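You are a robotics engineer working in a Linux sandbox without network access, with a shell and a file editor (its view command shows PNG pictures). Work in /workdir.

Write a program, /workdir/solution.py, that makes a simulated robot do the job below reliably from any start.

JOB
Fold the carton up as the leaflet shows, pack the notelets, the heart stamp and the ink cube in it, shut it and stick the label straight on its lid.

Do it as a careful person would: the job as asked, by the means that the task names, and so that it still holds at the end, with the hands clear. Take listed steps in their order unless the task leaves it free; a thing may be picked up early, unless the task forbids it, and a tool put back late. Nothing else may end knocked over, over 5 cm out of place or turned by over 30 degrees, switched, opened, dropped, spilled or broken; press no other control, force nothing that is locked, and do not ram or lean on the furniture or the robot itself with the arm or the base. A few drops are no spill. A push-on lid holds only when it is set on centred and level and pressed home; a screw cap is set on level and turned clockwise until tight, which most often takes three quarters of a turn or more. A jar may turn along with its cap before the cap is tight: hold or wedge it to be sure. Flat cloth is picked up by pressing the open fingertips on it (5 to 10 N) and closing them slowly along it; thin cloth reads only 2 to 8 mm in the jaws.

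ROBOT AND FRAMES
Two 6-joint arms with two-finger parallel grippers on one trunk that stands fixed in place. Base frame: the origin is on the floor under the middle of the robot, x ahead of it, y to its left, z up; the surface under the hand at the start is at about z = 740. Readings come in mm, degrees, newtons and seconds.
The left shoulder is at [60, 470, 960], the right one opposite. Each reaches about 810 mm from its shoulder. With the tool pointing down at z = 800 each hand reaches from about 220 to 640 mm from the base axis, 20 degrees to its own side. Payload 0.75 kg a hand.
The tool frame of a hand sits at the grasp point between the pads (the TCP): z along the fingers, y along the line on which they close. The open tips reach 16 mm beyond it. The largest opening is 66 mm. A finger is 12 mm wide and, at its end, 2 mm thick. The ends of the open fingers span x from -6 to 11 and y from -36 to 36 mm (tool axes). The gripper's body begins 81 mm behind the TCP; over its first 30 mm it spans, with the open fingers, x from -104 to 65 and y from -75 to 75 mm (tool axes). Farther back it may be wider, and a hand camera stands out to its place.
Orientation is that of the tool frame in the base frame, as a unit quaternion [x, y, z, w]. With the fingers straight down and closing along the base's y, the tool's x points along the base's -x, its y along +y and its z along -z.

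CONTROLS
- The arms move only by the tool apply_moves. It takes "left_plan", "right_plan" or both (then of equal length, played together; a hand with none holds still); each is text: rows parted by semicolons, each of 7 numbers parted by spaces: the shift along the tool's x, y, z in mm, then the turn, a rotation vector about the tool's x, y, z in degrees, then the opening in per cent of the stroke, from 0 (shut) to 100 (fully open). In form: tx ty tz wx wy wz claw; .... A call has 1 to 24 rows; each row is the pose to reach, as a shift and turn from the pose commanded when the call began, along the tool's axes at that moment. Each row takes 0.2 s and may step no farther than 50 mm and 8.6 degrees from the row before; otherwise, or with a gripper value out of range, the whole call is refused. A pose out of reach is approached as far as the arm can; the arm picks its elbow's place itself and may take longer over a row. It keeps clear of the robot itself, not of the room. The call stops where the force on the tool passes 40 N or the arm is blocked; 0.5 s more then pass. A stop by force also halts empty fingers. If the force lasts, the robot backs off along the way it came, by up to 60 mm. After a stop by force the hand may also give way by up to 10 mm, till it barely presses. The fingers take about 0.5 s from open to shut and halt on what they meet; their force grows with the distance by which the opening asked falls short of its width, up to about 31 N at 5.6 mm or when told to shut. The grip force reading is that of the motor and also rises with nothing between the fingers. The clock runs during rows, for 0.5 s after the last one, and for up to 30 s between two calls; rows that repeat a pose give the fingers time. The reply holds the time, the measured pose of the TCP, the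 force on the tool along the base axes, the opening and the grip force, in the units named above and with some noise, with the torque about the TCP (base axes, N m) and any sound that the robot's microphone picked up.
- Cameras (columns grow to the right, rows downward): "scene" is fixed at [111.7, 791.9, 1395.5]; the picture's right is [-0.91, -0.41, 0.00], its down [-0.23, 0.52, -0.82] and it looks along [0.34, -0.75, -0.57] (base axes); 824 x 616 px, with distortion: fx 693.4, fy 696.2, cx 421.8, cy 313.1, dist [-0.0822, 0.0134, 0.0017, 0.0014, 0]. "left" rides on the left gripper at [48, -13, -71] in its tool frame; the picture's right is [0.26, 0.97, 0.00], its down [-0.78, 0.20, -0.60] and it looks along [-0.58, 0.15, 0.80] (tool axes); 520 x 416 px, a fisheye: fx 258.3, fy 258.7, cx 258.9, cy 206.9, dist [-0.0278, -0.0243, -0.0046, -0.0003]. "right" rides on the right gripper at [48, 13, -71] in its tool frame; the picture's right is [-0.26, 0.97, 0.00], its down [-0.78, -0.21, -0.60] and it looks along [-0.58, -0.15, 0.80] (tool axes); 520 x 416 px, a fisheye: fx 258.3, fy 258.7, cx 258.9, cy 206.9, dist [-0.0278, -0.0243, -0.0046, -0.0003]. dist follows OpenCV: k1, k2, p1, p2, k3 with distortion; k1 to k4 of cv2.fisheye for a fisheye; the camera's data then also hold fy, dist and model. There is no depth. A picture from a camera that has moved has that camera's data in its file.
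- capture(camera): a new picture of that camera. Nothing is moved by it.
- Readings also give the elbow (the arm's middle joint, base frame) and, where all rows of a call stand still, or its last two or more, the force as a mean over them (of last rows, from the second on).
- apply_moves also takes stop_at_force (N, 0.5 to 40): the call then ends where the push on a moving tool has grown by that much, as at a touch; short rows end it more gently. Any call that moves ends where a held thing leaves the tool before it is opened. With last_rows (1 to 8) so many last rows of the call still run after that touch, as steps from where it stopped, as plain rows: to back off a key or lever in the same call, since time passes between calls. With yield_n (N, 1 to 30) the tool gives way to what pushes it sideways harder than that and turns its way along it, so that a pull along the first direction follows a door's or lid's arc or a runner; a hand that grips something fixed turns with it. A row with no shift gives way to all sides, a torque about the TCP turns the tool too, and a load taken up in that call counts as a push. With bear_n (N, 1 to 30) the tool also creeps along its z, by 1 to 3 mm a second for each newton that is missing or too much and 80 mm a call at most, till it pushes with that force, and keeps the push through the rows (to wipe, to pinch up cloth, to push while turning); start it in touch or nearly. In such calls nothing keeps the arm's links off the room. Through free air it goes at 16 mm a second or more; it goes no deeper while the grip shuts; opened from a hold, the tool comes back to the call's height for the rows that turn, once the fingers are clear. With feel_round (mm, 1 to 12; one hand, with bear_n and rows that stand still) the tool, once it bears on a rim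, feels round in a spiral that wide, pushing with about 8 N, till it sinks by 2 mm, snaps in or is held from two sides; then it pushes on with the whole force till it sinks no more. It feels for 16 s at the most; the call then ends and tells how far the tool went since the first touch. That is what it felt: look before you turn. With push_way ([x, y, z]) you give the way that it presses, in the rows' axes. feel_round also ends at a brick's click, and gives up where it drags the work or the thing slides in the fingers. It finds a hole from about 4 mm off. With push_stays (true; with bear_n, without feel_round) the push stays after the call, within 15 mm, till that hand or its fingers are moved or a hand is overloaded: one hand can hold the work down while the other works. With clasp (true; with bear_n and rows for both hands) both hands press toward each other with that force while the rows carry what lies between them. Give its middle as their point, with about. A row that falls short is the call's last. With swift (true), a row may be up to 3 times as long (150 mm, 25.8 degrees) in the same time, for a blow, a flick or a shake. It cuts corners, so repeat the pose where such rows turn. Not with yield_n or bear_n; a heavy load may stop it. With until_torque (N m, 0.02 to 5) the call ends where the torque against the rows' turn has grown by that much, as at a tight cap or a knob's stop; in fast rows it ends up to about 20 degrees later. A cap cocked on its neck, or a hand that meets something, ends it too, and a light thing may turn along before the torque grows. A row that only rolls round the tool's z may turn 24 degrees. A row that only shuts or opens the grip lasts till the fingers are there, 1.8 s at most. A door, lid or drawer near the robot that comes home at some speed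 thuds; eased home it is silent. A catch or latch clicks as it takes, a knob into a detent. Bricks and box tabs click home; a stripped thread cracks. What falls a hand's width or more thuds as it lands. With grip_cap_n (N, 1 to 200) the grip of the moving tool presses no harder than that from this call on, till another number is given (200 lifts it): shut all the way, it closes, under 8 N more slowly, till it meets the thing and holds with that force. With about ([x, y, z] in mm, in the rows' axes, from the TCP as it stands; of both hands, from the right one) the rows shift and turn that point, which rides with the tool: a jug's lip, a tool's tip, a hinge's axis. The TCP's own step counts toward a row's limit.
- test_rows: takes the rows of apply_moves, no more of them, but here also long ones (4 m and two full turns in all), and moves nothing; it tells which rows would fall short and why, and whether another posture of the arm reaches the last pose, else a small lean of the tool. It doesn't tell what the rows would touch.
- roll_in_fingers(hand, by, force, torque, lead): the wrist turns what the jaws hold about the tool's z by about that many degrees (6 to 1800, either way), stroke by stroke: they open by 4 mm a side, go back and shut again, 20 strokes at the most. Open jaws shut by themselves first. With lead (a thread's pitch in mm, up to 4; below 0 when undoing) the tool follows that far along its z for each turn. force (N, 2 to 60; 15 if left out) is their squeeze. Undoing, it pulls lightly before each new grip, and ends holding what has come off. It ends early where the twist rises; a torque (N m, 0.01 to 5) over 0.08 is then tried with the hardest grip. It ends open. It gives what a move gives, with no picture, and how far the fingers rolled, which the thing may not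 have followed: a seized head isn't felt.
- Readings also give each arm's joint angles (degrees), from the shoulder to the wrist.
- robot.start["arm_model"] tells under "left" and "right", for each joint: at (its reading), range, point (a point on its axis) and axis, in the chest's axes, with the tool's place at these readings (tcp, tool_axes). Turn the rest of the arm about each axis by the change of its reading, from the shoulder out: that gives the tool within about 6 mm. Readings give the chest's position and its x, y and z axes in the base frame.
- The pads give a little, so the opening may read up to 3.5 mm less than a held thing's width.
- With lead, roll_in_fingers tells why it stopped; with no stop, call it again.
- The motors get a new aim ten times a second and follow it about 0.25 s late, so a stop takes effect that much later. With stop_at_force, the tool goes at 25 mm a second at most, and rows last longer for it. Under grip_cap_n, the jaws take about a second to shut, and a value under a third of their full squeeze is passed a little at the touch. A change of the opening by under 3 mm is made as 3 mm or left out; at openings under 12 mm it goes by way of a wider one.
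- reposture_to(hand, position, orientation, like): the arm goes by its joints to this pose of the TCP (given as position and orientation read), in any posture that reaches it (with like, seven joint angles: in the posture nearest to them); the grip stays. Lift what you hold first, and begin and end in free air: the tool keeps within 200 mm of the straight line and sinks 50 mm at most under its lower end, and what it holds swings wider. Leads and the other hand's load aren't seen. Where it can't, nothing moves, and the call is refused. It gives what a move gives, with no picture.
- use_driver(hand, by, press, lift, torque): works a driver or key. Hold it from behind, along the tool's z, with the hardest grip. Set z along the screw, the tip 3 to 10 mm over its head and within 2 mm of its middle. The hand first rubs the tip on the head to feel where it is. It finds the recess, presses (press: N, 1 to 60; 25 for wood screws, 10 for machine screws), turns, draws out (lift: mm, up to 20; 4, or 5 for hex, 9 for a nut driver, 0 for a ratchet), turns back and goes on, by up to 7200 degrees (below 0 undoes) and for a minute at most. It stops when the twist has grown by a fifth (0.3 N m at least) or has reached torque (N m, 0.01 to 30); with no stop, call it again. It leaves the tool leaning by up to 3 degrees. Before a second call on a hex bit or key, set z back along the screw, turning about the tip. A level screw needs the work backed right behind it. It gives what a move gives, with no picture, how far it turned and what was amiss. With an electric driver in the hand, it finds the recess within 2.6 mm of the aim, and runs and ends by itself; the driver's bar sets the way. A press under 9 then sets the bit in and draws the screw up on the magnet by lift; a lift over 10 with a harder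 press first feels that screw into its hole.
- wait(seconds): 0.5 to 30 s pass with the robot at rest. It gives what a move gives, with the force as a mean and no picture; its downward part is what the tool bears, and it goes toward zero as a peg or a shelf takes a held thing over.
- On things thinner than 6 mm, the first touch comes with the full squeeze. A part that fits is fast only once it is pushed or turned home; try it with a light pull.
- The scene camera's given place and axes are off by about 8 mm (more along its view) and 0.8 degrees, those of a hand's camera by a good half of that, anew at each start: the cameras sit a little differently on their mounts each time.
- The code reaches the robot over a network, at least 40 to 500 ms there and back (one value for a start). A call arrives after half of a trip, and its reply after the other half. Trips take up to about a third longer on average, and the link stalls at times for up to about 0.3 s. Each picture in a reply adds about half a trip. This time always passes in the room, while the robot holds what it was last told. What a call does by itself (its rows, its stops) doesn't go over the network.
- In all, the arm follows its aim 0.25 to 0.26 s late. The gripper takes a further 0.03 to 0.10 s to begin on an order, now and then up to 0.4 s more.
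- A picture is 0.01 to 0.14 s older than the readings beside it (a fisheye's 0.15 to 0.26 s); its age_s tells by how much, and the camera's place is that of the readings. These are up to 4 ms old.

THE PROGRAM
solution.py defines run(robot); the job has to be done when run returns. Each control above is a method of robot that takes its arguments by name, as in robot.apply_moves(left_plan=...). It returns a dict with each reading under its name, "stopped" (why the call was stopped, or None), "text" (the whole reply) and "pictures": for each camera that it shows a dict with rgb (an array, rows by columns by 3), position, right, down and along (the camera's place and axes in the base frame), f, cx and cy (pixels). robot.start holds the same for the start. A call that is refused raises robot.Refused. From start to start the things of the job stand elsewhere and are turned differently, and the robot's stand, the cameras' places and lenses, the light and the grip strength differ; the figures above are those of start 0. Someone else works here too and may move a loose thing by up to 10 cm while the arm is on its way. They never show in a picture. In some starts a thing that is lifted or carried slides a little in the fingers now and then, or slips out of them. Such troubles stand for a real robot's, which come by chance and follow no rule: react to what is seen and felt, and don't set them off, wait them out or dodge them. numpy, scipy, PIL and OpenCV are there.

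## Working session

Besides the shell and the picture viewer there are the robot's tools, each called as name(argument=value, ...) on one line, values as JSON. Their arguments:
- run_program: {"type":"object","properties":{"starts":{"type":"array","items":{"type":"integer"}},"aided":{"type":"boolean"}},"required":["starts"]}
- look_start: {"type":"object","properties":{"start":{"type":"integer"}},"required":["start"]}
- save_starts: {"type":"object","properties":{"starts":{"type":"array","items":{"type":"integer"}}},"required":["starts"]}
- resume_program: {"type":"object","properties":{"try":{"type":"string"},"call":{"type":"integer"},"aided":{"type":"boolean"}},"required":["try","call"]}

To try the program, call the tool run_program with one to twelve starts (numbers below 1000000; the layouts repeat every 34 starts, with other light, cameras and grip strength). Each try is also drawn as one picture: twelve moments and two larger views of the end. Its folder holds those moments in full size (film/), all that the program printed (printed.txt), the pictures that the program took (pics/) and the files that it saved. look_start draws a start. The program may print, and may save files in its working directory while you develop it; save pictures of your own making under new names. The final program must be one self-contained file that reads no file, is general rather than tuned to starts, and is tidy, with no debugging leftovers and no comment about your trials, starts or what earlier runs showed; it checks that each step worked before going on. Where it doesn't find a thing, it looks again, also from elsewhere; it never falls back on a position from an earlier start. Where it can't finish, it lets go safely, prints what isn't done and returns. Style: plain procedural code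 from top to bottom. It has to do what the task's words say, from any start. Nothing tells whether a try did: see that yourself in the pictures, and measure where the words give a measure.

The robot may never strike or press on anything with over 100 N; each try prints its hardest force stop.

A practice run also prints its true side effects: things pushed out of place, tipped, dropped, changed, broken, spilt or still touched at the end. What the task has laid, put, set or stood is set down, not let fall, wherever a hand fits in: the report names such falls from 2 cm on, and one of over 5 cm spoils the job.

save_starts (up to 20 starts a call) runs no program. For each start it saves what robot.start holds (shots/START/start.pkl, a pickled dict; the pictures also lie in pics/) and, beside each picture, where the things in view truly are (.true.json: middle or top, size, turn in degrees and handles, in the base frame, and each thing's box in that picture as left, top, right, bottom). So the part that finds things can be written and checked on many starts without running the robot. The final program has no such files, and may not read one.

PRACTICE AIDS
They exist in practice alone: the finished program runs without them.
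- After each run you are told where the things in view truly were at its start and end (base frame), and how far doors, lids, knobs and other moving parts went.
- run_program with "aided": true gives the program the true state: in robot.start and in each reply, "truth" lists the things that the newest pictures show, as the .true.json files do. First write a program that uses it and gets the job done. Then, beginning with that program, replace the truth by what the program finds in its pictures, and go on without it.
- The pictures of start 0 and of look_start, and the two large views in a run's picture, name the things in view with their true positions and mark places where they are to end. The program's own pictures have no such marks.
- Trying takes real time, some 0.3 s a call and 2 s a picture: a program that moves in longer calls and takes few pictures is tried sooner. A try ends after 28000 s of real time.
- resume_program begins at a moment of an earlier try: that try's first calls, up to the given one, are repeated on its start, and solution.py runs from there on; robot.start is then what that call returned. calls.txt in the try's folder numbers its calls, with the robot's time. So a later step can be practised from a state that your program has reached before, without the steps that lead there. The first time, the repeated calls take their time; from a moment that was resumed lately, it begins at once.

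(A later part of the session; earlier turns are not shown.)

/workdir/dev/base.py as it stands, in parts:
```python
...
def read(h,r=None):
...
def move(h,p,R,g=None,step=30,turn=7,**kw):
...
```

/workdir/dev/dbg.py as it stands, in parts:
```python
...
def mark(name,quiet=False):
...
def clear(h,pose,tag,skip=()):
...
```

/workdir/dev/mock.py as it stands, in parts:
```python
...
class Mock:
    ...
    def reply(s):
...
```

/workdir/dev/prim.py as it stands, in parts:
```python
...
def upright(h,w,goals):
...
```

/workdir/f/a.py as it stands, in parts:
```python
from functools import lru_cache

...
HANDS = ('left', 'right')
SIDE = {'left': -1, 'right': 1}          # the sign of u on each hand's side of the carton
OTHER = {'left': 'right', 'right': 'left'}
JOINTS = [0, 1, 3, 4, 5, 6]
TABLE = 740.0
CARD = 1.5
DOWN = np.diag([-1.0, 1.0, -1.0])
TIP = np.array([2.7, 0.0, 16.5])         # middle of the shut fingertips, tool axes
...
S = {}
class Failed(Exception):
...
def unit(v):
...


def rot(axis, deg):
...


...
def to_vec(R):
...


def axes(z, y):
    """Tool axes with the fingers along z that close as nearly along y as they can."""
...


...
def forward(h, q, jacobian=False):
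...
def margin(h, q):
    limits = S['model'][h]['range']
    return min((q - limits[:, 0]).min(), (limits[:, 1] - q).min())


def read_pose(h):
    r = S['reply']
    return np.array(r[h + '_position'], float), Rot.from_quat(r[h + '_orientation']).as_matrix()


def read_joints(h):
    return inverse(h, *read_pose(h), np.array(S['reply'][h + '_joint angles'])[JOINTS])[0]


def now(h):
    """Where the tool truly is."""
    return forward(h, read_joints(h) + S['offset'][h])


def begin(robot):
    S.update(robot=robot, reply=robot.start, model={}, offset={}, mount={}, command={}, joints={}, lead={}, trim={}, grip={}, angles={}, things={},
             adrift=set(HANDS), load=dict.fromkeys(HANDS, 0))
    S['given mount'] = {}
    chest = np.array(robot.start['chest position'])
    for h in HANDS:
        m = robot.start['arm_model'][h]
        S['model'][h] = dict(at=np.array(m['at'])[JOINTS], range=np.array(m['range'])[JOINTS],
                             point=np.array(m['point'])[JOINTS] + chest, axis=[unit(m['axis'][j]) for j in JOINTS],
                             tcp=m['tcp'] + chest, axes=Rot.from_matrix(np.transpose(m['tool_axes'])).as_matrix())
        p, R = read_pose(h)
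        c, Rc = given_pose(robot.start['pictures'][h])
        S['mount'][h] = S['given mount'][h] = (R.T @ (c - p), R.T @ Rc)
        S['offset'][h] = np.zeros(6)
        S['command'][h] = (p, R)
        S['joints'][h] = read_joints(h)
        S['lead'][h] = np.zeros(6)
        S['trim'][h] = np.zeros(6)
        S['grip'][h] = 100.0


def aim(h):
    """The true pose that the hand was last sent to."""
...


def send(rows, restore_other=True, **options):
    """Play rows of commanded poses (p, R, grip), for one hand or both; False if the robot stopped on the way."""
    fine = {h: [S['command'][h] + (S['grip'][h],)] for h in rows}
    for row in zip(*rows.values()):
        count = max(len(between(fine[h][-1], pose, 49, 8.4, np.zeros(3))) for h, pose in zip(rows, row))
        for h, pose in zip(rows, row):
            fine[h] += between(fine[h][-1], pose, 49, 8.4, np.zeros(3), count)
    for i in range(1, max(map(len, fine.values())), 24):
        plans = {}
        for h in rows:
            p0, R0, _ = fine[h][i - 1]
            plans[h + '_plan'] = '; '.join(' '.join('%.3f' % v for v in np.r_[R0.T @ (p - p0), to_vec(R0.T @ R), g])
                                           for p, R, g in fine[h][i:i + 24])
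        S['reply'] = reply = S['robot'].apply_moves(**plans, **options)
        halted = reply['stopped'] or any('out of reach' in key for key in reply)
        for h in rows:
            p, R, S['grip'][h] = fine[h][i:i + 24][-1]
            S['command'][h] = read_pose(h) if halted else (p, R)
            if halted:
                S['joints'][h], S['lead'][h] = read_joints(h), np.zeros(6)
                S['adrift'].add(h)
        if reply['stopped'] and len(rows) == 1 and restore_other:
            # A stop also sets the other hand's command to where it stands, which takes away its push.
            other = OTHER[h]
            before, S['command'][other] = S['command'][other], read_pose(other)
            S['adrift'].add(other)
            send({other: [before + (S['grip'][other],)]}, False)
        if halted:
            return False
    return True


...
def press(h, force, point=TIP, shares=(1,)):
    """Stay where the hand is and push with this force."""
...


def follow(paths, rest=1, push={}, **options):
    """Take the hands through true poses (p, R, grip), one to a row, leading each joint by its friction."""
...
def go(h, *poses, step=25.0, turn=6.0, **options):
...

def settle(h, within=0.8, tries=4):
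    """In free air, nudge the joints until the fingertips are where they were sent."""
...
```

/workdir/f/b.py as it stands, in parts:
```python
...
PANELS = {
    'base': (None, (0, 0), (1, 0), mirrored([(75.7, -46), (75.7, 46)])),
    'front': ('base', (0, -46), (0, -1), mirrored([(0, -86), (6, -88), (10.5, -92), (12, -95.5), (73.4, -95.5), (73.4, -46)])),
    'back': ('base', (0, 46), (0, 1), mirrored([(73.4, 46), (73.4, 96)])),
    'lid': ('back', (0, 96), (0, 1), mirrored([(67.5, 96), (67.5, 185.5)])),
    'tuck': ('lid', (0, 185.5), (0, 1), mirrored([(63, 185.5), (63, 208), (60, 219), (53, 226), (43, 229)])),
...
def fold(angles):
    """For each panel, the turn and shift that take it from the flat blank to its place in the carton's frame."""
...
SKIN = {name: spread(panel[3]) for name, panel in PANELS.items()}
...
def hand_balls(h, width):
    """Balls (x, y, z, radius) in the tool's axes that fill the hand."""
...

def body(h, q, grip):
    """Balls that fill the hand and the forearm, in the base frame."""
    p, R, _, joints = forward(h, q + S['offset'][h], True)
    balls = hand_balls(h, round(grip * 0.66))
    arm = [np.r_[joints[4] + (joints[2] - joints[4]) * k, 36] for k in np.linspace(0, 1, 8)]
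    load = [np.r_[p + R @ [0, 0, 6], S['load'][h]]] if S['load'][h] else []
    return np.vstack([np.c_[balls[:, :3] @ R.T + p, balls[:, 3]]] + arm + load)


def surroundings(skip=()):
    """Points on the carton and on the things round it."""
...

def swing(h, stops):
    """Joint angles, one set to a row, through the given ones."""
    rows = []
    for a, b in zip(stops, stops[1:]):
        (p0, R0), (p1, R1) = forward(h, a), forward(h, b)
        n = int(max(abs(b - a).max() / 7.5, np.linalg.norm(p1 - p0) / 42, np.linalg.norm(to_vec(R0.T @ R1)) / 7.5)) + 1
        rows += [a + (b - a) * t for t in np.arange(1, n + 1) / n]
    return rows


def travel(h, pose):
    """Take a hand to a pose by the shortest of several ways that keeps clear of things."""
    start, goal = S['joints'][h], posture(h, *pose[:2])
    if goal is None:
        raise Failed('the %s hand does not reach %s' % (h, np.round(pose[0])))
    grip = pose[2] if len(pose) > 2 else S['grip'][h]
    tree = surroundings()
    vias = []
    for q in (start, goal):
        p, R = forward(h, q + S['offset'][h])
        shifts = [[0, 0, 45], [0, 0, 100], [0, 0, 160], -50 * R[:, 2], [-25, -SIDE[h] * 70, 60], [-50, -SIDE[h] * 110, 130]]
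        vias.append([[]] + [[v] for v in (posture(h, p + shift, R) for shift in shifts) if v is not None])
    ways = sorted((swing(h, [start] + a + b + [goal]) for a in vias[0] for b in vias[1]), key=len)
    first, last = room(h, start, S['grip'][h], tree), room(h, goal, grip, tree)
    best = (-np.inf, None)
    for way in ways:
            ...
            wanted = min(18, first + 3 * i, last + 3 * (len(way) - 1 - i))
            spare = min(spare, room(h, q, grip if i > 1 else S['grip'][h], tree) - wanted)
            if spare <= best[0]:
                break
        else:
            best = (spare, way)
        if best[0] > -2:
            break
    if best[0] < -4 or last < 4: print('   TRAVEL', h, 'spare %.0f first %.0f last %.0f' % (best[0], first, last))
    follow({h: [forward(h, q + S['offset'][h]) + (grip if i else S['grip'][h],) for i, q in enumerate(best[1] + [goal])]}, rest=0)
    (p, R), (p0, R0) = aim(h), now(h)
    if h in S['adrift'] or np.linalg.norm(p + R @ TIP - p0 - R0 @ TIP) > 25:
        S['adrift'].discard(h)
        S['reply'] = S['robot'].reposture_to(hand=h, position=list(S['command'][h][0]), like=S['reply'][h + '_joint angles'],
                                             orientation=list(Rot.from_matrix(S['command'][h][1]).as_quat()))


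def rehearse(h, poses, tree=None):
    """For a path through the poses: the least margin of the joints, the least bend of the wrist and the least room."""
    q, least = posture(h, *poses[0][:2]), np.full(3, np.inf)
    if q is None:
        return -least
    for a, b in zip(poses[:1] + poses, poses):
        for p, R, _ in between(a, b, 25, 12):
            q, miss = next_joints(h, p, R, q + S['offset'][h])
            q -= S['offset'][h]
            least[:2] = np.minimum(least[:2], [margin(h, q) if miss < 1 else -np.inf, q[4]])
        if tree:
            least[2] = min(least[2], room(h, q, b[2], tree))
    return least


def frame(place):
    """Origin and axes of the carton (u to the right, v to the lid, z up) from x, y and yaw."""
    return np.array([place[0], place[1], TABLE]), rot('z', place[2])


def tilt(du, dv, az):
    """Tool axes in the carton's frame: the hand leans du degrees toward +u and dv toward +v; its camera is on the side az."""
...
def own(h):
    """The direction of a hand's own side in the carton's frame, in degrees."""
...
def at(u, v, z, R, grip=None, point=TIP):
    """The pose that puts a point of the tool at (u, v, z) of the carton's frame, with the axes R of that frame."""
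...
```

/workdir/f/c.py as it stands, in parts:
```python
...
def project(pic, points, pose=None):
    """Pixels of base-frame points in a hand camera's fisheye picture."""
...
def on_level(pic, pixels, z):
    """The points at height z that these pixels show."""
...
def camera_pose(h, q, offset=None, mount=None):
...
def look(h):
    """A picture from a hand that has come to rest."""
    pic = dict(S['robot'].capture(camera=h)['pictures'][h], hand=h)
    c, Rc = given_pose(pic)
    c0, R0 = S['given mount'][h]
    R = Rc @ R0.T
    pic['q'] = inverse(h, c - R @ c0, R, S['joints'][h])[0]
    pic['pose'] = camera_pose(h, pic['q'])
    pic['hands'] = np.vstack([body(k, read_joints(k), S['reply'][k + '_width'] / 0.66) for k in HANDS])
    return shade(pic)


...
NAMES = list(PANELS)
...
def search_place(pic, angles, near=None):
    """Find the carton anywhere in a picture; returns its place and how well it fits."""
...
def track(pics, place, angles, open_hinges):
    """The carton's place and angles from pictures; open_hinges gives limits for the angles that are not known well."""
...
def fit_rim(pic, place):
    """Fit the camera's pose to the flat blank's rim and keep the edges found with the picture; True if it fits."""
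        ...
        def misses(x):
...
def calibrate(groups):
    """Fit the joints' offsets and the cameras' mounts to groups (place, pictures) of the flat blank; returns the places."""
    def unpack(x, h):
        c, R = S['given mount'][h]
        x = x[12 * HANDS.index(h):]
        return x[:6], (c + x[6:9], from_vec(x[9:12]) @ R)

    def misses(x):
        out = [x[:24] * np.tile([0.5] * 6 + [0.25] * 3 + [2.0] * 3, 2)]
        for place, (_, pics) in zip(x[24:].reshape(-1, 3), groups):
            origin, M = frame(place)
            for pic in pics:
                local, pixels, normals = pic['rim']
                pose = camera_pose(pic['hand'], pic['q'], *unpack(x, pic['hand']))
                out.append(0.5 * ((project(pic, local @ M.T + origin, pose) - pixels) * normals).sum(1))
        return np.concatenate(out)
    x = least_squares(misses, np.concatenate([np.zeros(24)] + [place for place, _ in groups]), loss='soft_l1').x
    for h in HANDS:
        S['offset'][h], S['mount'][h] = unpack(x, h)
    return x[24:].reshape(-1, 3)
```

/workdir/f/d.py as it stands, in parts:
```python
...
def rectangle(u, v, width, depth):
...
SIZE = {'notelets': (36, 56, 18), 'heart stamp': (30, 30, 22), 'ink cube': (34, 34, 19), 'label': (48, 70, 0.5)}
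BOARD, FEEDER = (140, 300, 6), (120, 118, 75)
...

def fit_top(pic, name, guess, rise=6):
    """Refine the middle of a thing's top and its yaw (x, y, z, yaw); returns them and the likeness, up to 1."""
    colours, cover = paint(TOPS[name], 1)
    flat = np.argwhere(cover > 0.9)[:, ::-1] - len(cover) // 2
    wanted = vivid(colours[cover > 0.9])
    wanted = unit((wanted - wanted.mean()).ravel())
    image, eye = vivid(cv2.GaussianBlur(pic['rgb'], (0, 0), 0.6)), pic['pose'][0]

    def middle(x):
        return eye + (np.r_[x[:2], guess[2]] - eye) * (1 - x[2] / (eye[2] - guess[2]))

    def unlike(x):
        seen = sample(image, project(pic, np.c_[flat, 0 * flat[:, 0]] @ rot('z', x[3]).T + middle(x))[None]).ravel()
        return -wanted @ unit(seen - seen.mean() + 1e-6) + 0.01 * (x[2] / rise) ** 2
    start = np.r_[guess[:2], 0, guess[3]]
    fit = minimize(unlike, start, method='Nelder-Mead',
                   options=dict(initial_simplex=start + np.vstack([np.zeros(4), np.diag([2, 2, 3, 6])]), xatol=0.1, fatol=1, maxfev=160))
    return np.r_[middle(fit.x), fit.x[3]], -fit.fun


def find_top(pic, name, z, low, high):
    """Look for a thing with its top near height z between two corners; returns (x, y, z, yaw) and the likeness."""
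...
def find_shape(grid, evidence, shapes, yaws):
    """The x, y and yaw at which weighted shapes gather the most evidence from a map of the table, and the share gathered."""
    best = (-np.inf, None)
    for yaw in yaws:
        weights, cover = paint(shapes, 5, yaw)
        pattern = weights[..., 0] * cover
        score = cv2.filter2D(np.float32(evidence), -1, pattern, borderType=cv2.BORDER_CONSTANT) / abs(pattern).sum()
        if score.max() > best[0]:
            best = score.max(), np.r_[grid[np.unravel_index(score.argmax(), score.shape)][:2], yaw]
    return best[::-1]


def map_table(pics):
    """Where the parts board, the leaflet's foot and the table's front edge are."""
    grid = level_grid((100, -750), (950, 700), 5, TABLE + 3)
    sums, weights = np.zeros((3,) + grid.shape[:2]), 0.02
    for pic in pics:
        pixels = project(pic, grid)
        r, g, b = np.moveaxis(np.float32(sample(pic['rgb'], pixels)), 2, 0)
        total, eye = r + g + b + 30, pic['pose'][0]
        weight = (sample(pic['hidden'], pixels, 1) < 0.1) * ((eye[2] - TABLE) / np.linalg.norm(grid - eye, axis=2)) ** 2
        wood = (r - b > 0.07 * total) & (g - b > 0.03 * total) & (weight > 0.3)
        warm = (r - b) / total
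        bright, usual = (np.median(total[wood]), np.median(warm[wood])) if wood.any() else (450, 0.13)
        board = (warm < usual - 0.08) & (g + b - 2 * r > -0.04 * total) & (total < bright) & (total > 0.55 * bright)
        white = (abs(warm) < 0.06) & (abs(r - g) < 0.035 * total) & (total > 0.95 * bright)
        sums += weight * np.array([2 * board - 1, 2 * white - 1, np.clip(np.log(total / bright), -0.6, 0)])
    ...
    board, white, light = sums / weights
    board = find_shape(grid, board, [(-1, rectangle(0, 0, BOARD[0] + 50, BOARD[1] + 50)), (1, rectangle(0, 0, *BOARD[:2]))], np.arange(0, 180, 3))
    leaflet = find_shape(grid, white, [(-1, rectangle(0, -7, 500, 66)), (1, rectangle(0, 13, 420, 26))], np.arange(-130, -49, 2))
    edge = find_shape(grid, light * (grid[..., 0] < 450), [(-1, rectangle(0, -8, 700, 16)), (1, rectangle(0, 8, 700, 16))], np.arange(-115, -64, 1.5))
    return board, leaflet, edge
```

```bash
cd /workdir/f; python3 - <<'E'
s=open('a.py').read()
s=s.replace("""    S.update(robot=robot, reply=robot.start, model={}, offset={}, mount={}, command={}, joints={}, lead={}, trim={}, grip={}, angles={}, things={},
             adrift=set(HANDS), load=dict.fromkeys(HANDS, 0))
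""","""    S.update(robot=robot, reply=robot.start, model={}, offset={}, mount={}, command={}, joints={}, lead={}, trim={}, grip={},
             adrift=set(HANDS), clicked=False, load={}, hold=None, packed=[],
             place=np.array([350.0, 0.0, -90.0]), angles=dict.fromkeys(NAMES[1:], 0.0), unsure={},
             things={'stand': box((-20, 0, 633), 0, (400, 2000, 400))})
""")
s=s.replace('''"""Play rows of commanded poses (p, R, grip), for one hand or both; False if the robot stopped on the way."""''','''"""Play rows of commanded poses (p, R, grip), for one hand or both; False if they were cut short."""''')
s=s.replace("""        halted = reply['stopped'] or""","""        S['clicked'] |= 'click' in str(reply.get('heard'))
        halted = reply['stopped'] or""")
s=s.replace("""        if halted:
            return False
    return True
""","""        if reply['stopped'] and 'left the tool' not in reply['stopped']:
            raise Failed('the arm was stopped ' + reply['stopped'])
        if halted:
            return False
    return True
""")
s=s.replace("""            send({other: [before + (S['grip'][other],)]}, False)
""","""            send({other: [before + (S['grip'][other],)]}, False)
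            S['reply'] = reply
""")
s=s.replace("""    limits = S['model'][h]['range']
    return min((q - limits[:, 0]).min(), (limits[:, 1] - q).min())
""","""    limits = S['model'][h]['range']
    return np.minimum(q - limits[:, 0], limits[:, 1] - q).min(-1)


def postures(h, p, R):
    \"\"\"The joint angles of the usual posture for any array of poses, and the degrees (or millimetres of reach) to spare.\"\"\"
    x, y, z = np.moveaxis(p - HAND * R[..., 2] - S['model'][h]['point'][1], -1, 0)
    heading, out = np.arctan2(y, x), np.hypot(x, y)
    span = np.hypot(out, z)
    upper = np.arctan2(z, out) + np.arccos(np.clip((span ** 2 + UPPER_ARM ** 2 - FOREARM ** 2) / (2 * UPPER_ARM * span), -1, 1))
    fore = np.arctan2(z - UPPER_ARM * np.sin(upper), out - UPPER_ARM * np.cos(upper))
    along = np.stack([np.cos(fore) * np.cos(heading), np.cos(fore) * np.sin(heading), np.sin(fore)], -1)
    across = np.stack([-np.sin(heading), np.cos(heading), 0 * heading], -1)
    W = np.stack([along, across, np.cross(across, along)], -2) @ R
    roll, bend, spin = np.arctan2(W[..., 1, 2], W[..., 2, 2]), np.arccos(np.clip(W[..., 0, 2], -1, 1)), np.arctan2(W[..., 0, 1], -W[..., 0, 0])
    q = np.degrees(np.stack([SIDE[h] * heading, -upper, upper - fore, SIDE[h] * roll, bend, SIDE[h] * spin], -1))
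    q += np.array([0, 90 - ELBOW, ELBOW, 0, 0, 0]) - S['offset'][h]
    return q, np.minimum(margin(h, q), UPPER_ARM + FOREARM - 3 - span)
""")
s=s.replace("""TABLE = 740.0
""","""UPPER_ARM, FOREARM, HAND, ELBOW = 305.9, 300.0, 200.0, 11.2   # three lengths, and the elbow's reading when it is straight
TABLE = 740.0
""")
s=s.replace("""def now(h):""","""def opening(h):
    return S['reply'][h + '_width']


def wait(seconds):
    S['reply'] = S['robot'].wait(seconds=seconds)


def now(h):""")
open('a.py','w').write(s)

s=open('b.py').read()
i=s.index('def body(');j=s.index('def swing(')
s=s[:i]+'''def box(centre, yaw, size, slope=0):
    return np.array(centre, float), rot('z', yaw) @ rot('x', slope), np.array(size) / 2


def box_gap(points, centre, R, half):
    beyond = abs((points - centre) @ R) - half
    return np.linalg.norm(np.maximum(beyond, 0), axis=-1) + np.minimum(beyond.max(-1), 0)


def clearance(points):
    """How far points are from the nearest of the things round the carton; below zero inside one."""
    return np.min([box_gap(points, *thing) for thing in S['things'].values()], 0)


def hand_at(h, pose):
    balls = hand_balls(h, round(pose[2] * 0.66))
    return np.c_[balls[:, :3] @ pose[1].T + pose[0], balls[:, 3]]


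def body(h, q, grip):
    """Balls that fill the hand, what it carries and the forearm, in the base frame."""
    p, R, _, joints = forward(h, q + S['offset'][h], True)
    arm = [np.r_[joints[4] + (joints[2] - joints[4]) * k, 36] for k in np.linspace(0, 1, 8)]
    load = [np.r_[p + R @ [0, 0, 30 if S['load'][h][0] == 'label' else 6], 34]] if h in S['load'] else []
    return np.vstack([hand_at(h, (p, R, grip))] + arm + load)


def carton_points():
    origin, M = frame(S['place'])
    return np.vstack([SKIN[name] @ R.T + t for name, (R, t) in fold(S['angles']).items() if name]) @ M.T + origin


def room(h, q, grip, tree):
    """How far the hand in this posture is from the nearest thing; the tree holds the carton's points."""
    balls, others = body(h, q, grip), body(OTHER[h], S['joints'][OTHER[h]], S['grip'][OTHER[h]])
    centres, radii = balls[:, :3], balls[:, 3]
    gaps = [tree.query(centres)[0], clearance(centres), centres[:, 2] - TABLE, (cdist(centres, others[:, :3]) - others[:, 3]).min(1)]
    return (np.min(gaps, 0) - radii).min()


def posture(h, p, R):
    q, spare = postures(h, p, R)
    return q if spare > 1.5 else None


def is_free(h, pose, least=15):
    q = posture(h, *pose[:2])
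    return q is not None and room(h, q, pose[2], cKDTree(carton_points())) > least


'''+s[j:]
s=s.replace("    tree = surroundings()\n","    tree = cKDTree(carton_points())\n")
s=s.replace("""    if best[0] < -4 or last < 4: print('   TRAVEL', h, 'spare %.0f first %.0f last %.0f' % (best[0], first, last))
    follow({h: [forward(h, q + S['offset'][h]) + (grip if i else S['grip'][h],) for i, q in enumerate(best[1] + [goal])]}, rest=0)
""","""    if best[0] < -4 or last < 4: print('   TRAVEL', h, 'spare %.0f first %.0f last %.0f' % (best[0], first, last))
    follow({h: [forward(h, q + S['offset'][h]) + (grip if i else S['grip'][h],) for i, q in enumerate(best[1] + [goal])]}, rest=0)
""")
i=s.index('def rehearse(');j=s.index('def frame(')
s=s[:i]+'''# ---------------------------------------------------------------- poses at the carton

'''+s[j:]
s+='''

def over(x, y, z, R):
    """The pose with the open fingertips z above a spot of the table, with axes R as for a carton that lies straight."""
    R = rot('z', -90) @ R
    return np.array([x, y, TABLE + z]) - R @ TIP, R, 100


def pad(R, way, width):
    """The tip of the finger that lies toward this way, in the tool's axes."""
    return TIP + [0, np.sign(R[:, 1] @ way) * width / 2, 0]


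def finger_at(u, v, z, R, way, width):
    return at(u, v, z, R, width / 0.66, pad(R, way, width))


def back(pose, distance, up=0):
    """A pose drawn back along its fingers, and raised."""
    return (pose[0] - distance * pose[1][:, 2] + [0, 0, up],) + pose[1:]


def opened(pose, width):
    return pose[:2] + (width / 0.66,)


def local(h, point=TIP):
    """Where a point of the tool is in the carton's frame."""
    (origin, M), (p, R) = frame(S['place']), now(h)
    return M.T @ (p + R @ point - origin)


def sweep(pose, who, marks, step):
    """The poses pose(who, mark) for marks in small steps on from the first of the given ones."""
    marks, path = np.array(marks, float), []
    for a, b in zip(marks, marks[1:]):
        n = int(np.linalg.norm(b - a) / step) + 1
        path += [pose(who, a + (b - a) * t) for t in np.arange(1, n + 1) / n]
    return path
'''
open('b.py','w').write(s)

s=open('c.py').read()
s=s.replace('''    """A picture from a hand that has come to rest."""
''','''    """A picture from a hand, once it has come to rest."""
    wait(0.5)
''')
s=s.replace("S['reply'][k + '_width'] / 0.66","opening(k) / 0.66")
s=s.replace('''"""Fit the joints' offsets and the cameras' mounts to groups (place, pictures) of the flat blank; returns the places."""''','''"""Fit the joints' offsets and the cameras' mounts to groups (place, pictures) of the flat blank; returns the last place and the misfit."""''')
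s=s.replace("""        return np.concatenate(out)
    x = least_squares(misses, np.concatenate([np.zeros(24)] + [place for place, _ in groups]), loss='soft_l1').x
""","""        return out
    x = least_squares(lambda x: np.concatenate(misses(x)), np.concatenate([np.zeros(24)] + [place for place, _ in groups]), loss='soft_l1').x
""")
s=s.replace("    return x[24:].reshape(-1, 3)","    return x[-3:], max(2 * np.median(abs(pixels)) for pixels in misses(x)[1:])")
open('c.py','w').write(s)

s=open('d.py').read()
s=s.replace('''def fit_top(pic, name, guess, rise=6):
    """Refine the middle of a thing's top and its yaw (x, y, z, yaw); returns them and the likeness, up to 1."""''','''def fit_top(pic, name, guess):
    """Refine the middle of a thing's top and its yaw (x, y, z, yaw) at the height z; returns them and the likeness, up to 1."""''')
s=s.replace("(x[2] / rise) ** 2","(x[2] / 6) ** 2")
s=s.replace("return np.r_[middle(fit.x), fit.x[3]], -fit.fun","return np.r_[fit.x[:2], guess[2], fit.x[3]], -fit.fun")
i=s.index("    board = find_shape(")
s=s[:i]+'''    board = find_shape(grid, board, [(-1, rectangle(0, 0, BOARD[0] + 50, BOARD[1] + 50)), (1, rectangle(0, 0, *BOARD[:2]))], np.arange(0, 180, 3))
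    foot = find_shape(grid, white, [(-1, rectangle(0, -7, 500, 66)), (1, rectangle(0, 13, 420, 26))], np.arange(-130, -49, 2))
    edge = find_shape(grid, light * (grid[..., 0] < 450), [(-1, rectangle(0, -8, 700, 16)), (1, rectangle(0, 8, 700, 16))], [-90])
    S['things']['board'] = box((*board[:2], TABLE - 20), board[2], np.add(BOARD, (0, 0, 46)))
    S['things']['leaflet'] = box(np.r_[foot[:2], TABLE] + rot('z', foot[2]) @ rot('x', 54) @ [0, 150, -27], foot[2], (430, 360, 60), 54)
    S['table edge'] = edge[0]


def spot_thing(pic, name, low=(150, -750), high=(850, 700)):
    """Look in a picture for the label or a thing to pack, between two corners, and note where it is; False if it is not there."""
    size = SIZE[name]
    spot, likeness = find_top(pic, name, TABLE + (FEEDER if name == 'label' else BOARD)[2] + size[2], low, high)
    if likeness < 0.72:
        return False
    if name == 'label':
        S['things']['feeder'] = box(np.r_[spot[:2], TABLE + FEEDER[2] / 2] + rot('z', spot[3]) @ [0, 48, 0], spot[3], FEEDER)
    elif box_gap(np.r_[spot[:2], TABLE], *S['things']['board']) > 0:
        spot[:3] = on_level(pic, project(pic, spot[:3]), TABLE + size[2])
    S['things'][name] = box(spot[:3] - [0, 0, size[2] / 2], spot[3], size)
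    return True


def spot_again(h, name):
    """Look for a thing round where it was; returns how far it has moved."""
    before = S['things'][name][0]
    if not spot_thing(look(h), name, before[:2] - 140, before[:2] + 140):
        del S['things'][name]
        raise Failed('the %s is not where it was' % name)
    return np.linalg.norm(S['things'][name][0] - before)


def search(name, pics=()):
    """Find a thing in these pictures, or else from one new view after another."""
    h = 'left' if name == 'label' else 'right'
    if any(spot_thing(pic, name) for pic in pics if pic['hand'] == h):
        return
    for x, y in [(380, 330), (380, 160), (520, 260), (520, 440), (320, 480), (400, 0)]:
        pose = over(x, -SIDE[h] * y, 200, tilt(0, -10, -90))
        if is_free(h, pose):
            travel(h, pose)
            if spot_thing(look(h), name):
                return
    raise Failed('the %s is nowhere to be seen' % name)
'''
s=s.replace('''"""The x, y and yaw at which weighted shapes gather the most evidence from a map of the table, and the share gathered."""''','''"""The x, y and yaw at which weighted shapes gather the most evidence from a map of the table."""''')
s=s.replace("borderType=cv2.BORDER_CONSTANT) / abs(pattern).sum()","borderType=cv2.BORDER_CONSTANT)")
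s=s.replace("    return best[::-1]","    return best[1]")
s=s.replace('''"""Where the parts board, the leaflet's foot and the table's front edge are."""''','''"""Note where the parts board, the leaflet and the table's front edge are."""''')
open('d.py','w').write(s)
E
cat > e.py <<'E'


# ---------------------------------------------------------------- the first look round

# Views as (mm ahead, mm to the hand's own side, height, lean to that side, lean ahead, the camera's side)
HIGH_VIEWS = [(-20, 110, 280, 0, 0, -90), (0, 130, 170, 15, 0, 0), (-20, 70, 160, 22, -12, -50)]
LOW_VIEWS = [(0, 40, 60, 22, 12, -55), (0, 30, 60, 28, -10, 50), (-10, 20, 60, 18, 30, 0)]
ASIDE = (-10, 310, 290, 0, 0, -90)


def view_pose(h, view, x=350, y=0):
    s, (ahead, aside, z, du, dv, az) = SIDE[h], view
    return over(x + ahead, y - s * aside, z, tilt(s * du, dv, 90 - s * (90 - az)))


def take_views(views, x=350, y=0):
    """Pictures from both hands in turn, while the other stands aside."""
    pics = []
    for h in HANDS:
        for pose in [view_pose(h, view, x, y) for view in views]:
            if is_free(h, pose):
                travel(h, pose)
                pics.append(look(h))
        travel(h, view_pose(h, ASIDE))
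    return pics


def map_things(pics):
    for pic in pics:
        pic['pose'] = camera_pose(pic['hand'], pic['q'])
    map_table(pics)
    for name in SIZE:
        search(name, pics)


def survey():
    """Find everything on the table, and measure the arms and the cameras on the flat blank."""
    pics, fitted, places = [], [], []
    for h in sorted(HANDS, key=lambda h: -abs(now(h)[0][1])):
        travel(h, view_pose(h, ASIDE))
        pics.append(look(h))
    pics += take_views(HIGH_VIEWS)
    for pic in pics:
        place = search_place(pic, {})[0]
        if place is not None and fit_rim(pic, place):
            fitted.append(pic)
            places.append(place)
    if min(sum(pic['hand'] == h for pic in fitted) for h in HANDS) < 2:
        raise Failed('the flat carton is not seen well')
    groups = [(np.median(places, 0), fitted)]
    place, misfit = calibrate(groups)
    if misfit > 2.5:
        raise Failed('the pictures of the flat carton do not agree')
    S['place'] = place
    map_things(pics)
    for pic in take_views(LOW_VIEWS, np.clip(place[0], 320, 400), np.clip(place[1], -80, 80)):
        found = search_place(pic, {}, place)[0]
        if found is not None and fit_rim(pic, found):
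            if np.linalg.norm(found - place) > 14:
                place = found
                groups.append((place, []))
            groups[-1][1].append(pic)
    S['place'], misfit = calibrate(groups)
    if misfit > 2.5:
        raise Failed('the pictures of the flat carton do not agree')
    map_things(pics)


# ---------------------------------------------------------------- watching the carton

def parked(h):
    return at(SIDE[h] * 190, 0, 150, tilt(SIDE[h] * 10, 0, own(h)), 100)


def front_view(h):
    return at(SIDE[h] * 150, -30, 130, tilt(SIDE[h] * 8, 0, -90), 100)


def visit(h, pose):
    """Travel to a view, unless the hand is about there or cannot be; True if it is there."""
    p, R = aim(h)
    if np.linalg.norm(p - pose[0]) < 25 and np.linalg.norm(to_vec(R.T @ pose[1])) < 8:
        return True
    for view in (pose, back(pose, 0, 50), (pose[0] + [50, 0, 20],) + pose[1:], (pose[0] + [-50, -SIDE[h] * 50, 20],) + pose[1:]):
        if is_free(h, view, 10):
            travel(h, view)
            return True
    return False


def observe(h, view=parked, **expected):
    """Look at the carton with one hand and update its place and angles; returns how far it has moved."""
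    before = S['place']
    for pose in (view and view(h), front_view(h) if view is parked else parked(h), view_pose(h, HIGH_VIEWS[0])):
        if pose and not visit(h, pose):
            continue
        pic = look(h)
        fit = track([pic], before, S['angles'], S['unsure'])
        if fit[2] < 0.75 or np.linalg.norm(fit[0] - before) > 12:
            found = search_place(pic, S['angles'], before)[0]
            if found is not None:
                fit = max(fit, track([pic], found, S['angles'], S['unsure']), key=lambda fit: fit[2])
        if fit[2] > 0.55:
            S['place'], S['angles'] = fit[:2]
            return np.linalg.norm((S['place'] - before) * [1, 1, 1.5])
    raise Failed('the carton does not look as it should')


# ---------------------------------------------------------------- holding the carton down and dragging it

def on_flap(h):
    return at(SIDE[h] * 143, 0, 4, tilt(SIDE[h] * 20, 0, own(h)), 100)


def on_base(h):
    return at(SIDE[h] * 17, -8, 4, tilt(SIDE[h] * 17, 0, 90 + SIDE[h] * 68), 0)


def on_side(h):
    return at(SIDE[h] * 73, -10, 32, tilt(0, -25, -90), 60)


def touch(h, spot, force):
    """Bring a hand to a spot of the carton, watched by the other, and push down there or clamp the side wall."""
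    visit(OTHER[h], parked(OTHER[h]))
    travel(h, back(spot(h), 25, 50))
    if observe(OTHER[h]) > 15:
        raise Failed('the carton has been moved')
    S['hold'] = h, spot
    go(h, back(spot(h), 0, 8), step=25, rest=0)
    go(h, spot(h), step=4, rest=0)
    if spot is on_side:
        go(h, opened(spot(h), 0), rest=3, grip_cap_n=20)
        if not 2 < opening(h) < 10:
            raise Failed('the side wall is not between the fingers')
    press(h, [0, 0, -force], shares=(0.25, 0.5, 0.75, 1))


def release():
    """Take the hand that holds the carton off it."""
    if S['hold']:
        (h, spot), S['hold'] = S['hold'], None
        press(h, [0, 0, 2])
        pose = now(h) + spot(h)[2:]
        follow({h: [back(pose, 0, z) for z in (0, 0, 0)[:3 * (spot is on_side)] + (5, 12, 30, 60)]}, rest=0, grip_cap_n=200)
        visit(h, parked(h))


def on_floor(h):
    return at(SIDE[h] * 15, 0, 2.5, tilt(SIDE[h] * 12, 0, own(h)), 100 if max(S['angles']['front'], S['angles']['back']) < 20 else 66)


def on_floor_across(h):
    return at(0, 0, 2.5, tilt(0, 12 if S['place'][0] < 330 else -8, -90), 100)


def on_lid(h):
    return at(0, 0, 51, tilt(SIDE[h] * 5, 0, own(h)), 100)


def drag(goal):
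    """Slide the carton to a place."""
    start = S['place']
    spots = [on_lid] if S['angles']['lid'] > 75 else [on_side] if S['packed'] else [on_floor, on_floor_across]
    ends = np.array([start, goal])
    h, spot = max(((h, spot) for spot in spots for h in HANDS), key=lambda k: min(
        joint_ease([(k[0], [k[1](k[0])])], ends).min(), *(hand_ease([(k[0], [k[1](k[0])])], place) for place in ends), 15))
    release()
    force = 4 if spot is on_side else 8 if spot is on_lid else 11
    touch(h, spot, force)
    move, (p, R) = goal - S['place'], now(h)
    n = int(max(np.linalg.norm(move[:2]) / 12, abs(move[2]) / 3)) + 2
    turns, shifts = carried(S['place'] + np.outer(np.arange(1, n + 1) / n, move))
    push = 0.3 * force * np.r_[unit(move[:2] + 1e-6), 0] - [0, 0, force]
    follow({h: [(M @ p + t, M @ R, S['grip'][h]) for M, t in zip(turns, shifts)]}, push={h: (push, TIP)})
    S['place'] = goal
    release()
    observe(h)


# ---------------------------------------------------------------- choosing where the carton lies for a step

PLACES = np.stack(np.meshgrid(np.arange(260, 481, 12.0), np.arange(-200, 201, 16.0), np.arange(-130, -49, 10.0)), -1).reshape(-1, 3)


def carried(places):
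    """The turns and shifts that take the carton from where it is to each of these places."""
    origin, M = frame(S['place'])
    turns = Rot.from_rotvec(places[:, 2:] * [0, 0, 1], degrees=True).as_matrix() @ M.T
    return turns, np.c_[places[:, :2], np.full(len(places), TABLE)] - turns @ origin


def joint_ease(needs, places):
    """For each place of the carton, the degrees that the joints have to spare on these paths [(hand, poses)]."""
    turns, shifts = carried(places)
    ease = []
    for h, path in needs:
        p, R = [np.array([pose[k] for pose in path]) for k in (0, 1)]
        q, spare = postures(h, p @ turns.transpose(0, 2, 1) + shifts[:, None], turns[:, None] @ R)
        jump = abs(np.diff(q, axis=1)).max((1, 2), initial=0)
        ease.append(np.minimum(np.minimum(spare - 1.5, q[..., 4] - 8).min(1), 100 - jump))
    return np.min(ease, 0)


def hand_ease(needs, place):
    """The millimetres that the hands have to spare to the things round the carton, with the carton at this place."""
    (turn,), (shift,) = carried(place[None])
    balls = np.vstack([hand_at(h, pose) for h, path in needs for pose in path])
    return (clearance(balls[:, :3] @ turn.T + shift) - balls[:, 3]).min() - 4


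def best_place(needs):
    """The cost of doing these paths at the best place that the carton can be dragged to, and that place."""
    def cost(ease):
        return 20 * np.exp(-np.maximum(ease, -30) / 3)
    places = np.vstack([S['place'], PLACES])
    effort = np.linalg.norm((places - S['place']) * [1, 1, 2], axis=1) / 120 + 3 * (np.arange(len(places)) > 0)
    joints, points, best = joint_ease(needs, places), carton_points()[::4], (np.inf, None)
    touching = (clearance(points) < 2).sum()
    for i in np.argsort(cost(joints) + effort):
        if cost(joints[i]) + effort[i] >= min(best[0], 200):
            break
        turns, shifts = carried(S['place'] + np.outer([0.15, 0.3, 0.5, 0.75, 1], places[i] - S['place']))
        moved = points @ turns.transpose(0, 2, 1) + shifts[:, None]
        ease = min(joints[i], clearance(moved[-1]).min() - 2, moved[-1][moved[-1][:, 2] < TABLE + 5, 0].min() - S['table edge'] + 12)
        if cost(ease) + effort[i] < best[0]:
            total = cost(min(ease, hand_ease(needs, places[i]))) + effort[i]
            if total < best[0] and (clearance(moved) < 2).sum(1).max() <= touching + 1:
                best = total, places[i]
    return best


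def arrange(options, needs, extra=lambda option: 0):
    """Of several ways to do a step, pick the easiest and drag the carton to where it can be done; needs(option) gives its paths."""
    for attempt in range(4):
        best = (200, None, None)
        for option in sorted(options, key=extra):
            if extra(option) < best[0]:
                cost, place = best_place(needs(option))
                best = min(best, (cost + extra(option), place, option), key=lambda plan: plan[0])
        if best[1] is None:
            break
        if np.linalg.norm(best[1] - S['place']) < 3 * attempt + 1:
            return best[2]
        drag(best[1])
    raise Failed('the carton cannot be brought to a place with room for this')


def prepare(hands, paths, spot):
    """Arrange the carton for one of these hands to follow its paths while the other holds it at a spot; returns the working hand."""
    h = arrange(hands, lambda h: [(h, path) for path in paths(h)] + [(OTHER[h], [spot(OTHER[h])])], lambda h: 2 * (S['hold'] != (OTHER[h], spot)))
    if S['hold'] != (OTHER[h], spot):
        release()
        touch(OTHER[h], spot, 5 if spot is on_side else 21)
    return h
E
cat > g.py <<'E'


# ---------------------------------------------------------------- bending panels

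def chain(name):
    """The hinges from the base out to a panel."""
    return [] if name == 'base' else chain(PANELS[name][0]) + [name]


def angles_of(name):
    return tuple(S['angles'][hinge] for hinge in chain(name))


def clamped(grip, mark, width=0):
    """The pose that clamps a panel. A grip is (hand, panel, u, v on the blank); a mark is the hinges' angles and the hand's slant."""
    h, name, u, v = grip
    s = SIDE[h]
    R, t = fold(dict(zip(chain(name), mark)))[name]
    tool = R @ axes(-rot('z', s * mark[-1]) @ np.r_[PANELS[name][2], 0], [0, 0, s])
    return at(*(R @ [s * u, v, 0] + t), tool, width / 0.66, TIP - [0, s * max(width, CARD) / 2, 0])


def bend_path(grip, marks):
    start = opened(clamped(grip, marks[0]), 36)
    return [back(start, 50), start] + sweep(clamped, grip, marks, 30)


def clamp(grip, mark, width, force):
    """Come in over a panel's free edge and shut the fingers on it."""
    h, pose = grip[0], opened(clamped(grip, mark), width)
    travel(h, back(pose, 50))
    go(h, pose, step=18, rest=0)
    go(h, opened(pose, 0), rest=3, grip_cap_n=force)


def close_under(grip, mark):
    """Shut the fingers on a panel while the one under it stays where it is."""
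    follow({grip[0]: [clamped(grip, mark, width) for width in (32, 24, 16, 8, 0)]}, rest=3, grip_cap_n=14)


def let_go(grip, mark, width, distance=50):
    h, pose = grip[0], opened(clamped(grip, mark), width)
    S['angles'].update(zip(chain(grip[1]), mark))
    go(h, pose, rest=2, grip_cap_n=200)
    go(h, back(pose, distance), rest=0)


def overbend(grip, marks, seconds, **options):
    """Swing a clamped panel to the last mark but one, give the crease time, and let it go at the last."""
    follow({grip[0]: sweep(clamped, grip, marks[:-1], 7)}, rest=0, **options)
    wait(seconds)
    follow({grip[0]: sweep(clamped, grip, marks[-2:], 8)})
    let_go(grip, marks[-1], 20)


def pinch_path(h, edge, v, roll):
    s = SIDE[h]
    return [finger_at(s * (edge + 5), v, 0, tilt(0, 0, -90), [s, 0, 0], 66), finger_at(s * (edge - 57), v, 0, tilt(-s * roll, 0, -90), [-s, 0, 0], 66)]


def pinch(h, edge, v, roll, lean):
    """Catch a flat flap's edge with the outer fingertip and bend the flap up by rolling the hand about the inner one."""
    s, R = SIDE[h], tilt(SIDE[h] * lean, 0, -90)
    start, inward = finger_at(s * (edge + 5), v, 0, R, [s, 0, 0], 66), [-s, 0, 0]
    travel(h, back(start, 0, 70))
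    go(h, back(start, 0, 7), step=30, rest=0)
    go(h, start, step=3.6, push={h: ([0, 0, -9], TIP)}, rest=0)
    press(h, [0, 0, -18], pad(R, inward, 24), (0.75, 1))
    send({h: [opened(S['command'][h], 42)] * 5}, grip_cap_n=11)
    width, S['joints'][h] = opening(h) + 1, read_joints(h)
    pivot, R = pad(R, inward, width), frame(S['place'])[1].T @ now(h)[1]
    spot, rolled = local(h, pivot), R
    if width > 50:
        path = [at(*spot, rot('y', -s * roll * t) @ R, 42 / 0.66, pad(R, inward, width - 3 * t * t)) for t in np.arange(1, 6) / 5]
        follow({h: path}, push={h: ([0, 0, -18], pivot)}, rest=0)
        rolled = rot('y', -s * roll) @ R
        if opening(h) > 46:
            wait(3)
    ends = [(4, rolled, min(100, (opening(h) + 3) / 0.66)), (8, rolled, 100), (50, rolled, 100), (80, R, 100)]
    go(h, *[at(*(spot + [0, 0, z]), tool, grip, pivot) for z, tool, grip in ends], turn=7, rest=0, grip_cap_n=200)


def lift_edge(h, names, edge, v, roll):
    """Pinch a flat flap until its edge stands high enough for a finger to get under it."""
    for lean in (2.0, 2.6, 1.5, 3.2, 2.0):
        if sum(S['angles'][name] for name in names) > 10:
            return
        pinch(h, edge, v, roll, lean)
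        S['angles'][names[-1]] += 12
        observe(h, None)
    raise Failed('the edge of the %s does not come up' % names[-1])


# ---------------------------------------------------------------- the front and back walls

WALLS = {'front': (93, -71, [(0, 55, -10), (60, 42, -35), (90, 10, -62), (124, -5, -62), (82, 0, -75)]),
         'back': (99, 71, [(0, 55, 20), (50, 45, 42), (85, 15, 60), (104, 0, 60), (62, 0, 56)])}


def wall_plan(h, wall):
    """The grip on a wall's ear, the marks that raise the wall by it, and the way of the finger that scoops the ear up."""
    u, v, marks = WALLS[wall]
    grip = (h, '%s %s ear' % (h, wall), u, v)
    end = clamped(grip, marks[0], 40)
    R = frame(S['place'])[1].T @ end[1]
    return grip, marks, [finger_at(SIDE[h] * u, v * 72 / 71, z, R, [0, 0, -1], 40) for u, z in ((125, 60), (122, 4.5), (106, 4))] + [end]


def wall_paths(h, wall):
    grip, marks, scoop = wall_plan(h, wall)
    return [pinch_path(h, 114.5, grip[3] * 66 / 71, 32), scoop + sweep(clamped, grip, marks, 30) + [back(clamped(grip, marks[-1], 20), 50)]]


def raise_wall(wall):
    h = prepare(HANDS, lambda h: wall_paths(h, wall), on_flap)
    ear = '%s %s ear' % (h, wall)
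    S['unsure'] = {wall: (0, 90), ear: (-10, 45)}
    for _ in range(3):
        observe(h)
        if S['angles'][wall] > 40:
            return
        lift_edge(h, [ear], 114.5, WALLS[wall][1] * 66 / 71, 32)
        grip, marks, scoop = wall_plan(h, wall)
        travel(h, scoop[0])
        go(h, scoop[1], step=25, rest=0)
        go(h, *scoop[2:], step=6, rest=0)
        close_under(grip, marks[0])
        follow({h: sweep(clamped, grip, marks[:3], 6)}, rest=0)
        overbend(grip, marks[2:], 5, grip_cap_n=200)
        S['angles'].update({wall: marks[-1][0] - 8, ear: 8})
    raise Failed('the %s wall does not stay up' % wall)


def back_plan(h, goal=157):
    marks = [angles_of('lid'), (90, 0), (125, -35), (goal, 90 - goal), (102, -34), (92, -35)]
    return (h, 'lid', 48, 142), [mark + (-48,) for mark in marks]


def set_back_wall():
    """Press the back wall far over by the lid, so that it springs back to upright."""
    h = prepare(HANDS, lambda h: [bend_path(*back_plan(h))], on_flap)
    S['unsure'] = {'back': (30, 110), 'lid': (-50, 20), 'left back ear': (-30, 20), 'right back ear': (-30, 20)}
    for goal in (157, 161, 165):
        observe(h)
        if S['angles']['back'] > 82:
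            return
        grip, marks = back_plan(h, goal)
        clamp(grip, marks[0], 46, 200)
        follow({h: sweep(clamped, grip, marks[:2], 6)}, rest=0)
        press(h, [0, 0, -6])
        top, force = local(h)[2], 12
        follow({h: sweep(clamped, grip, marks[1:3], 8)}, rest=0, push={h: ([0, 0, -7], TIP)})
        follow({h: sweep(clamped, grip, marks[2:4], 8)}, push={h: ([0, 0, -force], TIP)})
        for _ in range(3):
            angle = 180 - np.degrees(np.arcsin(np.clip(1 - (top - local(h)[2]) / 50, 0, 1)))
            force += np.clip(0.9 * (goal - angle), -5, 6)
            follow({h: [aim(h) + (0,)] * 4}, push={h: ([0, 0, -force], TIP)})
        follow({h: sweep(clamped, grip, marks[3:5], 9)})
        let_go(grip, marks[5], 46, 70)
        S['angles'].update({'back': 89, 'left back ear': -15, 'right back ear': -15})
    raise Failed('the back wall does not stay upright')


def on_front(h, mark):
    """The shut fingertips on the outer face of the front wall, at the wall's angle."""
    R, t = fold({'front': mark[0]})['front']
    return at(*(R @ [SIDE[h] * 30, -84, -1.5] + t), tilt(SIDE[h] * 15, -14, own(h)), 0)


def set_front_wall():
    """Press the front wall far over with a fingertip, so that it springs back to upright."""
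    h = prepare(HANDS, lambda h: [sweep(on_front, h, [[20], [153]], 30)], on_flap)
    S['unsure'] = {'front': (40, 110), 'left front ear': (-30, 20), 'right front ear': (-30, 20)}
    for goal in (153, 157, 161):
        observe(h)
        start, M = S['angles']['front'] - 24, frame(S['place'])[1]
        if S['angles']['front'] > 82:
            return
        travel(h, back(on_front(h, [start]), 0, 60))
        go(h, on_front(h, [start]), step=20, rest=0)
        follow({h: sweep(on_front, h, [[start], [125]], 9)}, push={h: (M @ [0, 1.5, 0], TIP)}, rest=0)
        way, force = M @ unit([0, 0.45, -1.9]), 9
        follow({h: sweep(on_front, h, [[125], [goal]], 7.5)}, push={h: (force * way, TIP)})
        for _ in range(2):
            _, v, z = local(h)
            force += np.clip(0.9 * (goal - 1 - np.degrees(np.arctan2(z - CARD / 2, -46 - v))), -5, 6)
            follow({h: [aim(h) + (0,)] * 4}, push={h: (force * way, TIP)})
        follow({h: sweep(on_front, h, [[goal], [68]], 11)}, rest=0)
        go(h, back(aim(h), 0, 30), rest=0)
        S['angles'].update({'front': 89, 'left front ear': -15, 'right front ear': -15})
    raise Failed('the front wall does not stay upright')


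# ---------------------------------------------------------------- the ears, the wings and the tuck flap

def flap_plan(h, name):
    """The grip on a flap and the marks that bend it far enough to stay folded."""
    *parents, angle = start = angles_of(name)
    if name == 'tuck':
        wall = parents[0]
        return (h, name, 28, 208), [mark + (-22,) for mark in (start, (wall, -35, max(angle, 55)), (wall, -75, 115), (wall, -48, 66))]
    if name.endswith('wing'):
        first = start + (np.interp(parents[1], [-40, 0], [45, 70]),)
        return (h, name, 97, 152), [first] + [(parents[0], 0, a, 73) for a in (max(angle, 30), 148, 90)]
    grip, first, later = ((h, name, 101, 69), 56, 73) if 'back' in name else ((h, name, 99, -69), -83, -83)
    return grip, [start + (first,)] + [(90, a, later) for a in (max(angle, 45), 150, 92)]


def fold_flap(name):
    hands, ear = HANDS if name == 'tuck' else name.split()[:1], name.endswith('ear')
    h = prepare(hands, lambda h: [bend_path(*flap_plan(h, name))], on_flap if ear else on_side)
    S['unsure'] = {name: (-35, 110)} if ear else {'lid': (-55, 15), name: (-15, 100)}
    for _ in range(3):
        observe(h)
        if S['angles'][name] > (48 if name == 'tuck' else 70):
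            return
        grip, marks = flap_plan(h, name)
        clamp(grip, marks[0], 30 if ear else 38, 14)
        overbend(grip, marks, 4)
        S['angles'].update({name: 62, 'lid': -37} if name == 'tuck' else {name: 85})
    raise Failed('the %s does not stay folded' % name)


# ---------------------------------------------------------------- the side walls

def side_plan(h):
    """The grip on a side flap, the marks that raise it, and the way of the finger that curls its end up."""
    s, grip = SIDE[h], (h, h + ' inner', 156, 0)
    marks = [(8, 11, 48, 0), (45, 8, 22, 0), (93, 3, 4, 0), (41, 3, 6, 0)]
    way = [(192, 60, 8), (192, 12, 8), (189, 2, 9), (177, 2, 9), (166, 20, 12), (151, 36, 16), (143, 39, 19)]
    return grip, marks, [finger_at(s * u, 0, z, tilt(s * lean, 0, -90), [s, 0, 0], 40) for u, z, lean in way] + [clamped(grip, marks[0], 40)]


def side_paths(h):
    grip, marks, curl = side_plan(h)
    return [pinch_path(h, 181, 6, 28), curl + sweep(clamped, grip, marks, 30) + [back(clamped(grip, marks[-1], 20), 50)]]


def raise_side(h):
    prepare([h], side_paths, on_base)
    S['unsure'] = {h + ' outer': (0, 70), h + ' inner': (0, 45)}
    for _ in range(3):
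        observe(h, front_view)
        if S['angles'][h + ' outer'] > 28:
            return
        lift_edge(h, chain(h + ' inner'), 181, 6, 28)
        grip, marks, curl = side_plan(h)
        travel(h, curl[0])
        go(h, curl[1], step=25, rest=0)
        go(h, *curl[2:], step=6, rest=0)
        close_under(grip, marks[0])
        overbend(grip, marks, 3)
    raise Failed('the %s side does not stay up' % h)


def on_inner(h, mark, off=0):
    """The inner fingertip on the outer face of an inner wall. A mark is the side's two angles, the lean, the opening and how far out it touches."""
    s, (outer, inner, lean, width, out) = SIDE[h], mark
    R, t = fold({h + ' outer': outer, h + ' top': inner / 2, h + ' inner': inner / 2})[h + ' inner']
    tool = tilt(s * lean, -8, -90)
    return at(*(R @ [s * (130.6 + out), 0, -off] + t), tool, width / 0.66, pad(tool, [-s, 0, 0], width + np.interp(outer + inner, [150, 190], [4, 0])))


def roll_marks(h):
    outer, top, inner = angles_of(h + ' inner')
    inner += top
    marks = [(88, 40, 25, 38, 26), (90, 90, 22, 39, 29), (90, 113, 18, 36, 33), (90, 145, 12, 27, 32), (90, 160, 6, 19, 30)]
    if inner < 35:
        return [(outer, inner, 32, 38, 26)] + marks
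    return [(outer, inner, 26, 44, 28), (90, max(inner, 90), 20, 38, 31)] + [mark for mark in marks[2:] if mark[1] > inner + 10]


def roll_path(h):
    marks = roll_marks(h)
    start = on_inner(h, marks[0], 16)
    return [back(start, 15, 40), start] + sweep(on_inner, h, marks, 11)


def latch(h):
    """Squeeze a rolled side wall flat while easing it up, then press it down until its tabs click."""
    s, R, z = SIDE[h], tilt(0, -8, -90), 21
    go(h, at(s * 69.5, 0, z, R, 15 / 0.66), step=4)
    for width in (11.8, 8.6, 5.2):
        for _ in range(4):
            z += 2
            follow({h: [at(s * (76.6 - max(width, 6) / 2), 0, z - d, R, width / 0.66) for d in (2, 1, 0)]}, push={h: ([0, 0, 5], TIP)})
            if opening(h) < max(width + 1.5, 6.2):
                break
    pose, S['joints'][h] = opened(now(h), 2.9), read_joints(h)
    follow({h: [pose]}, rest=3)
    for depth in (3, 6, 9, 12, 15):
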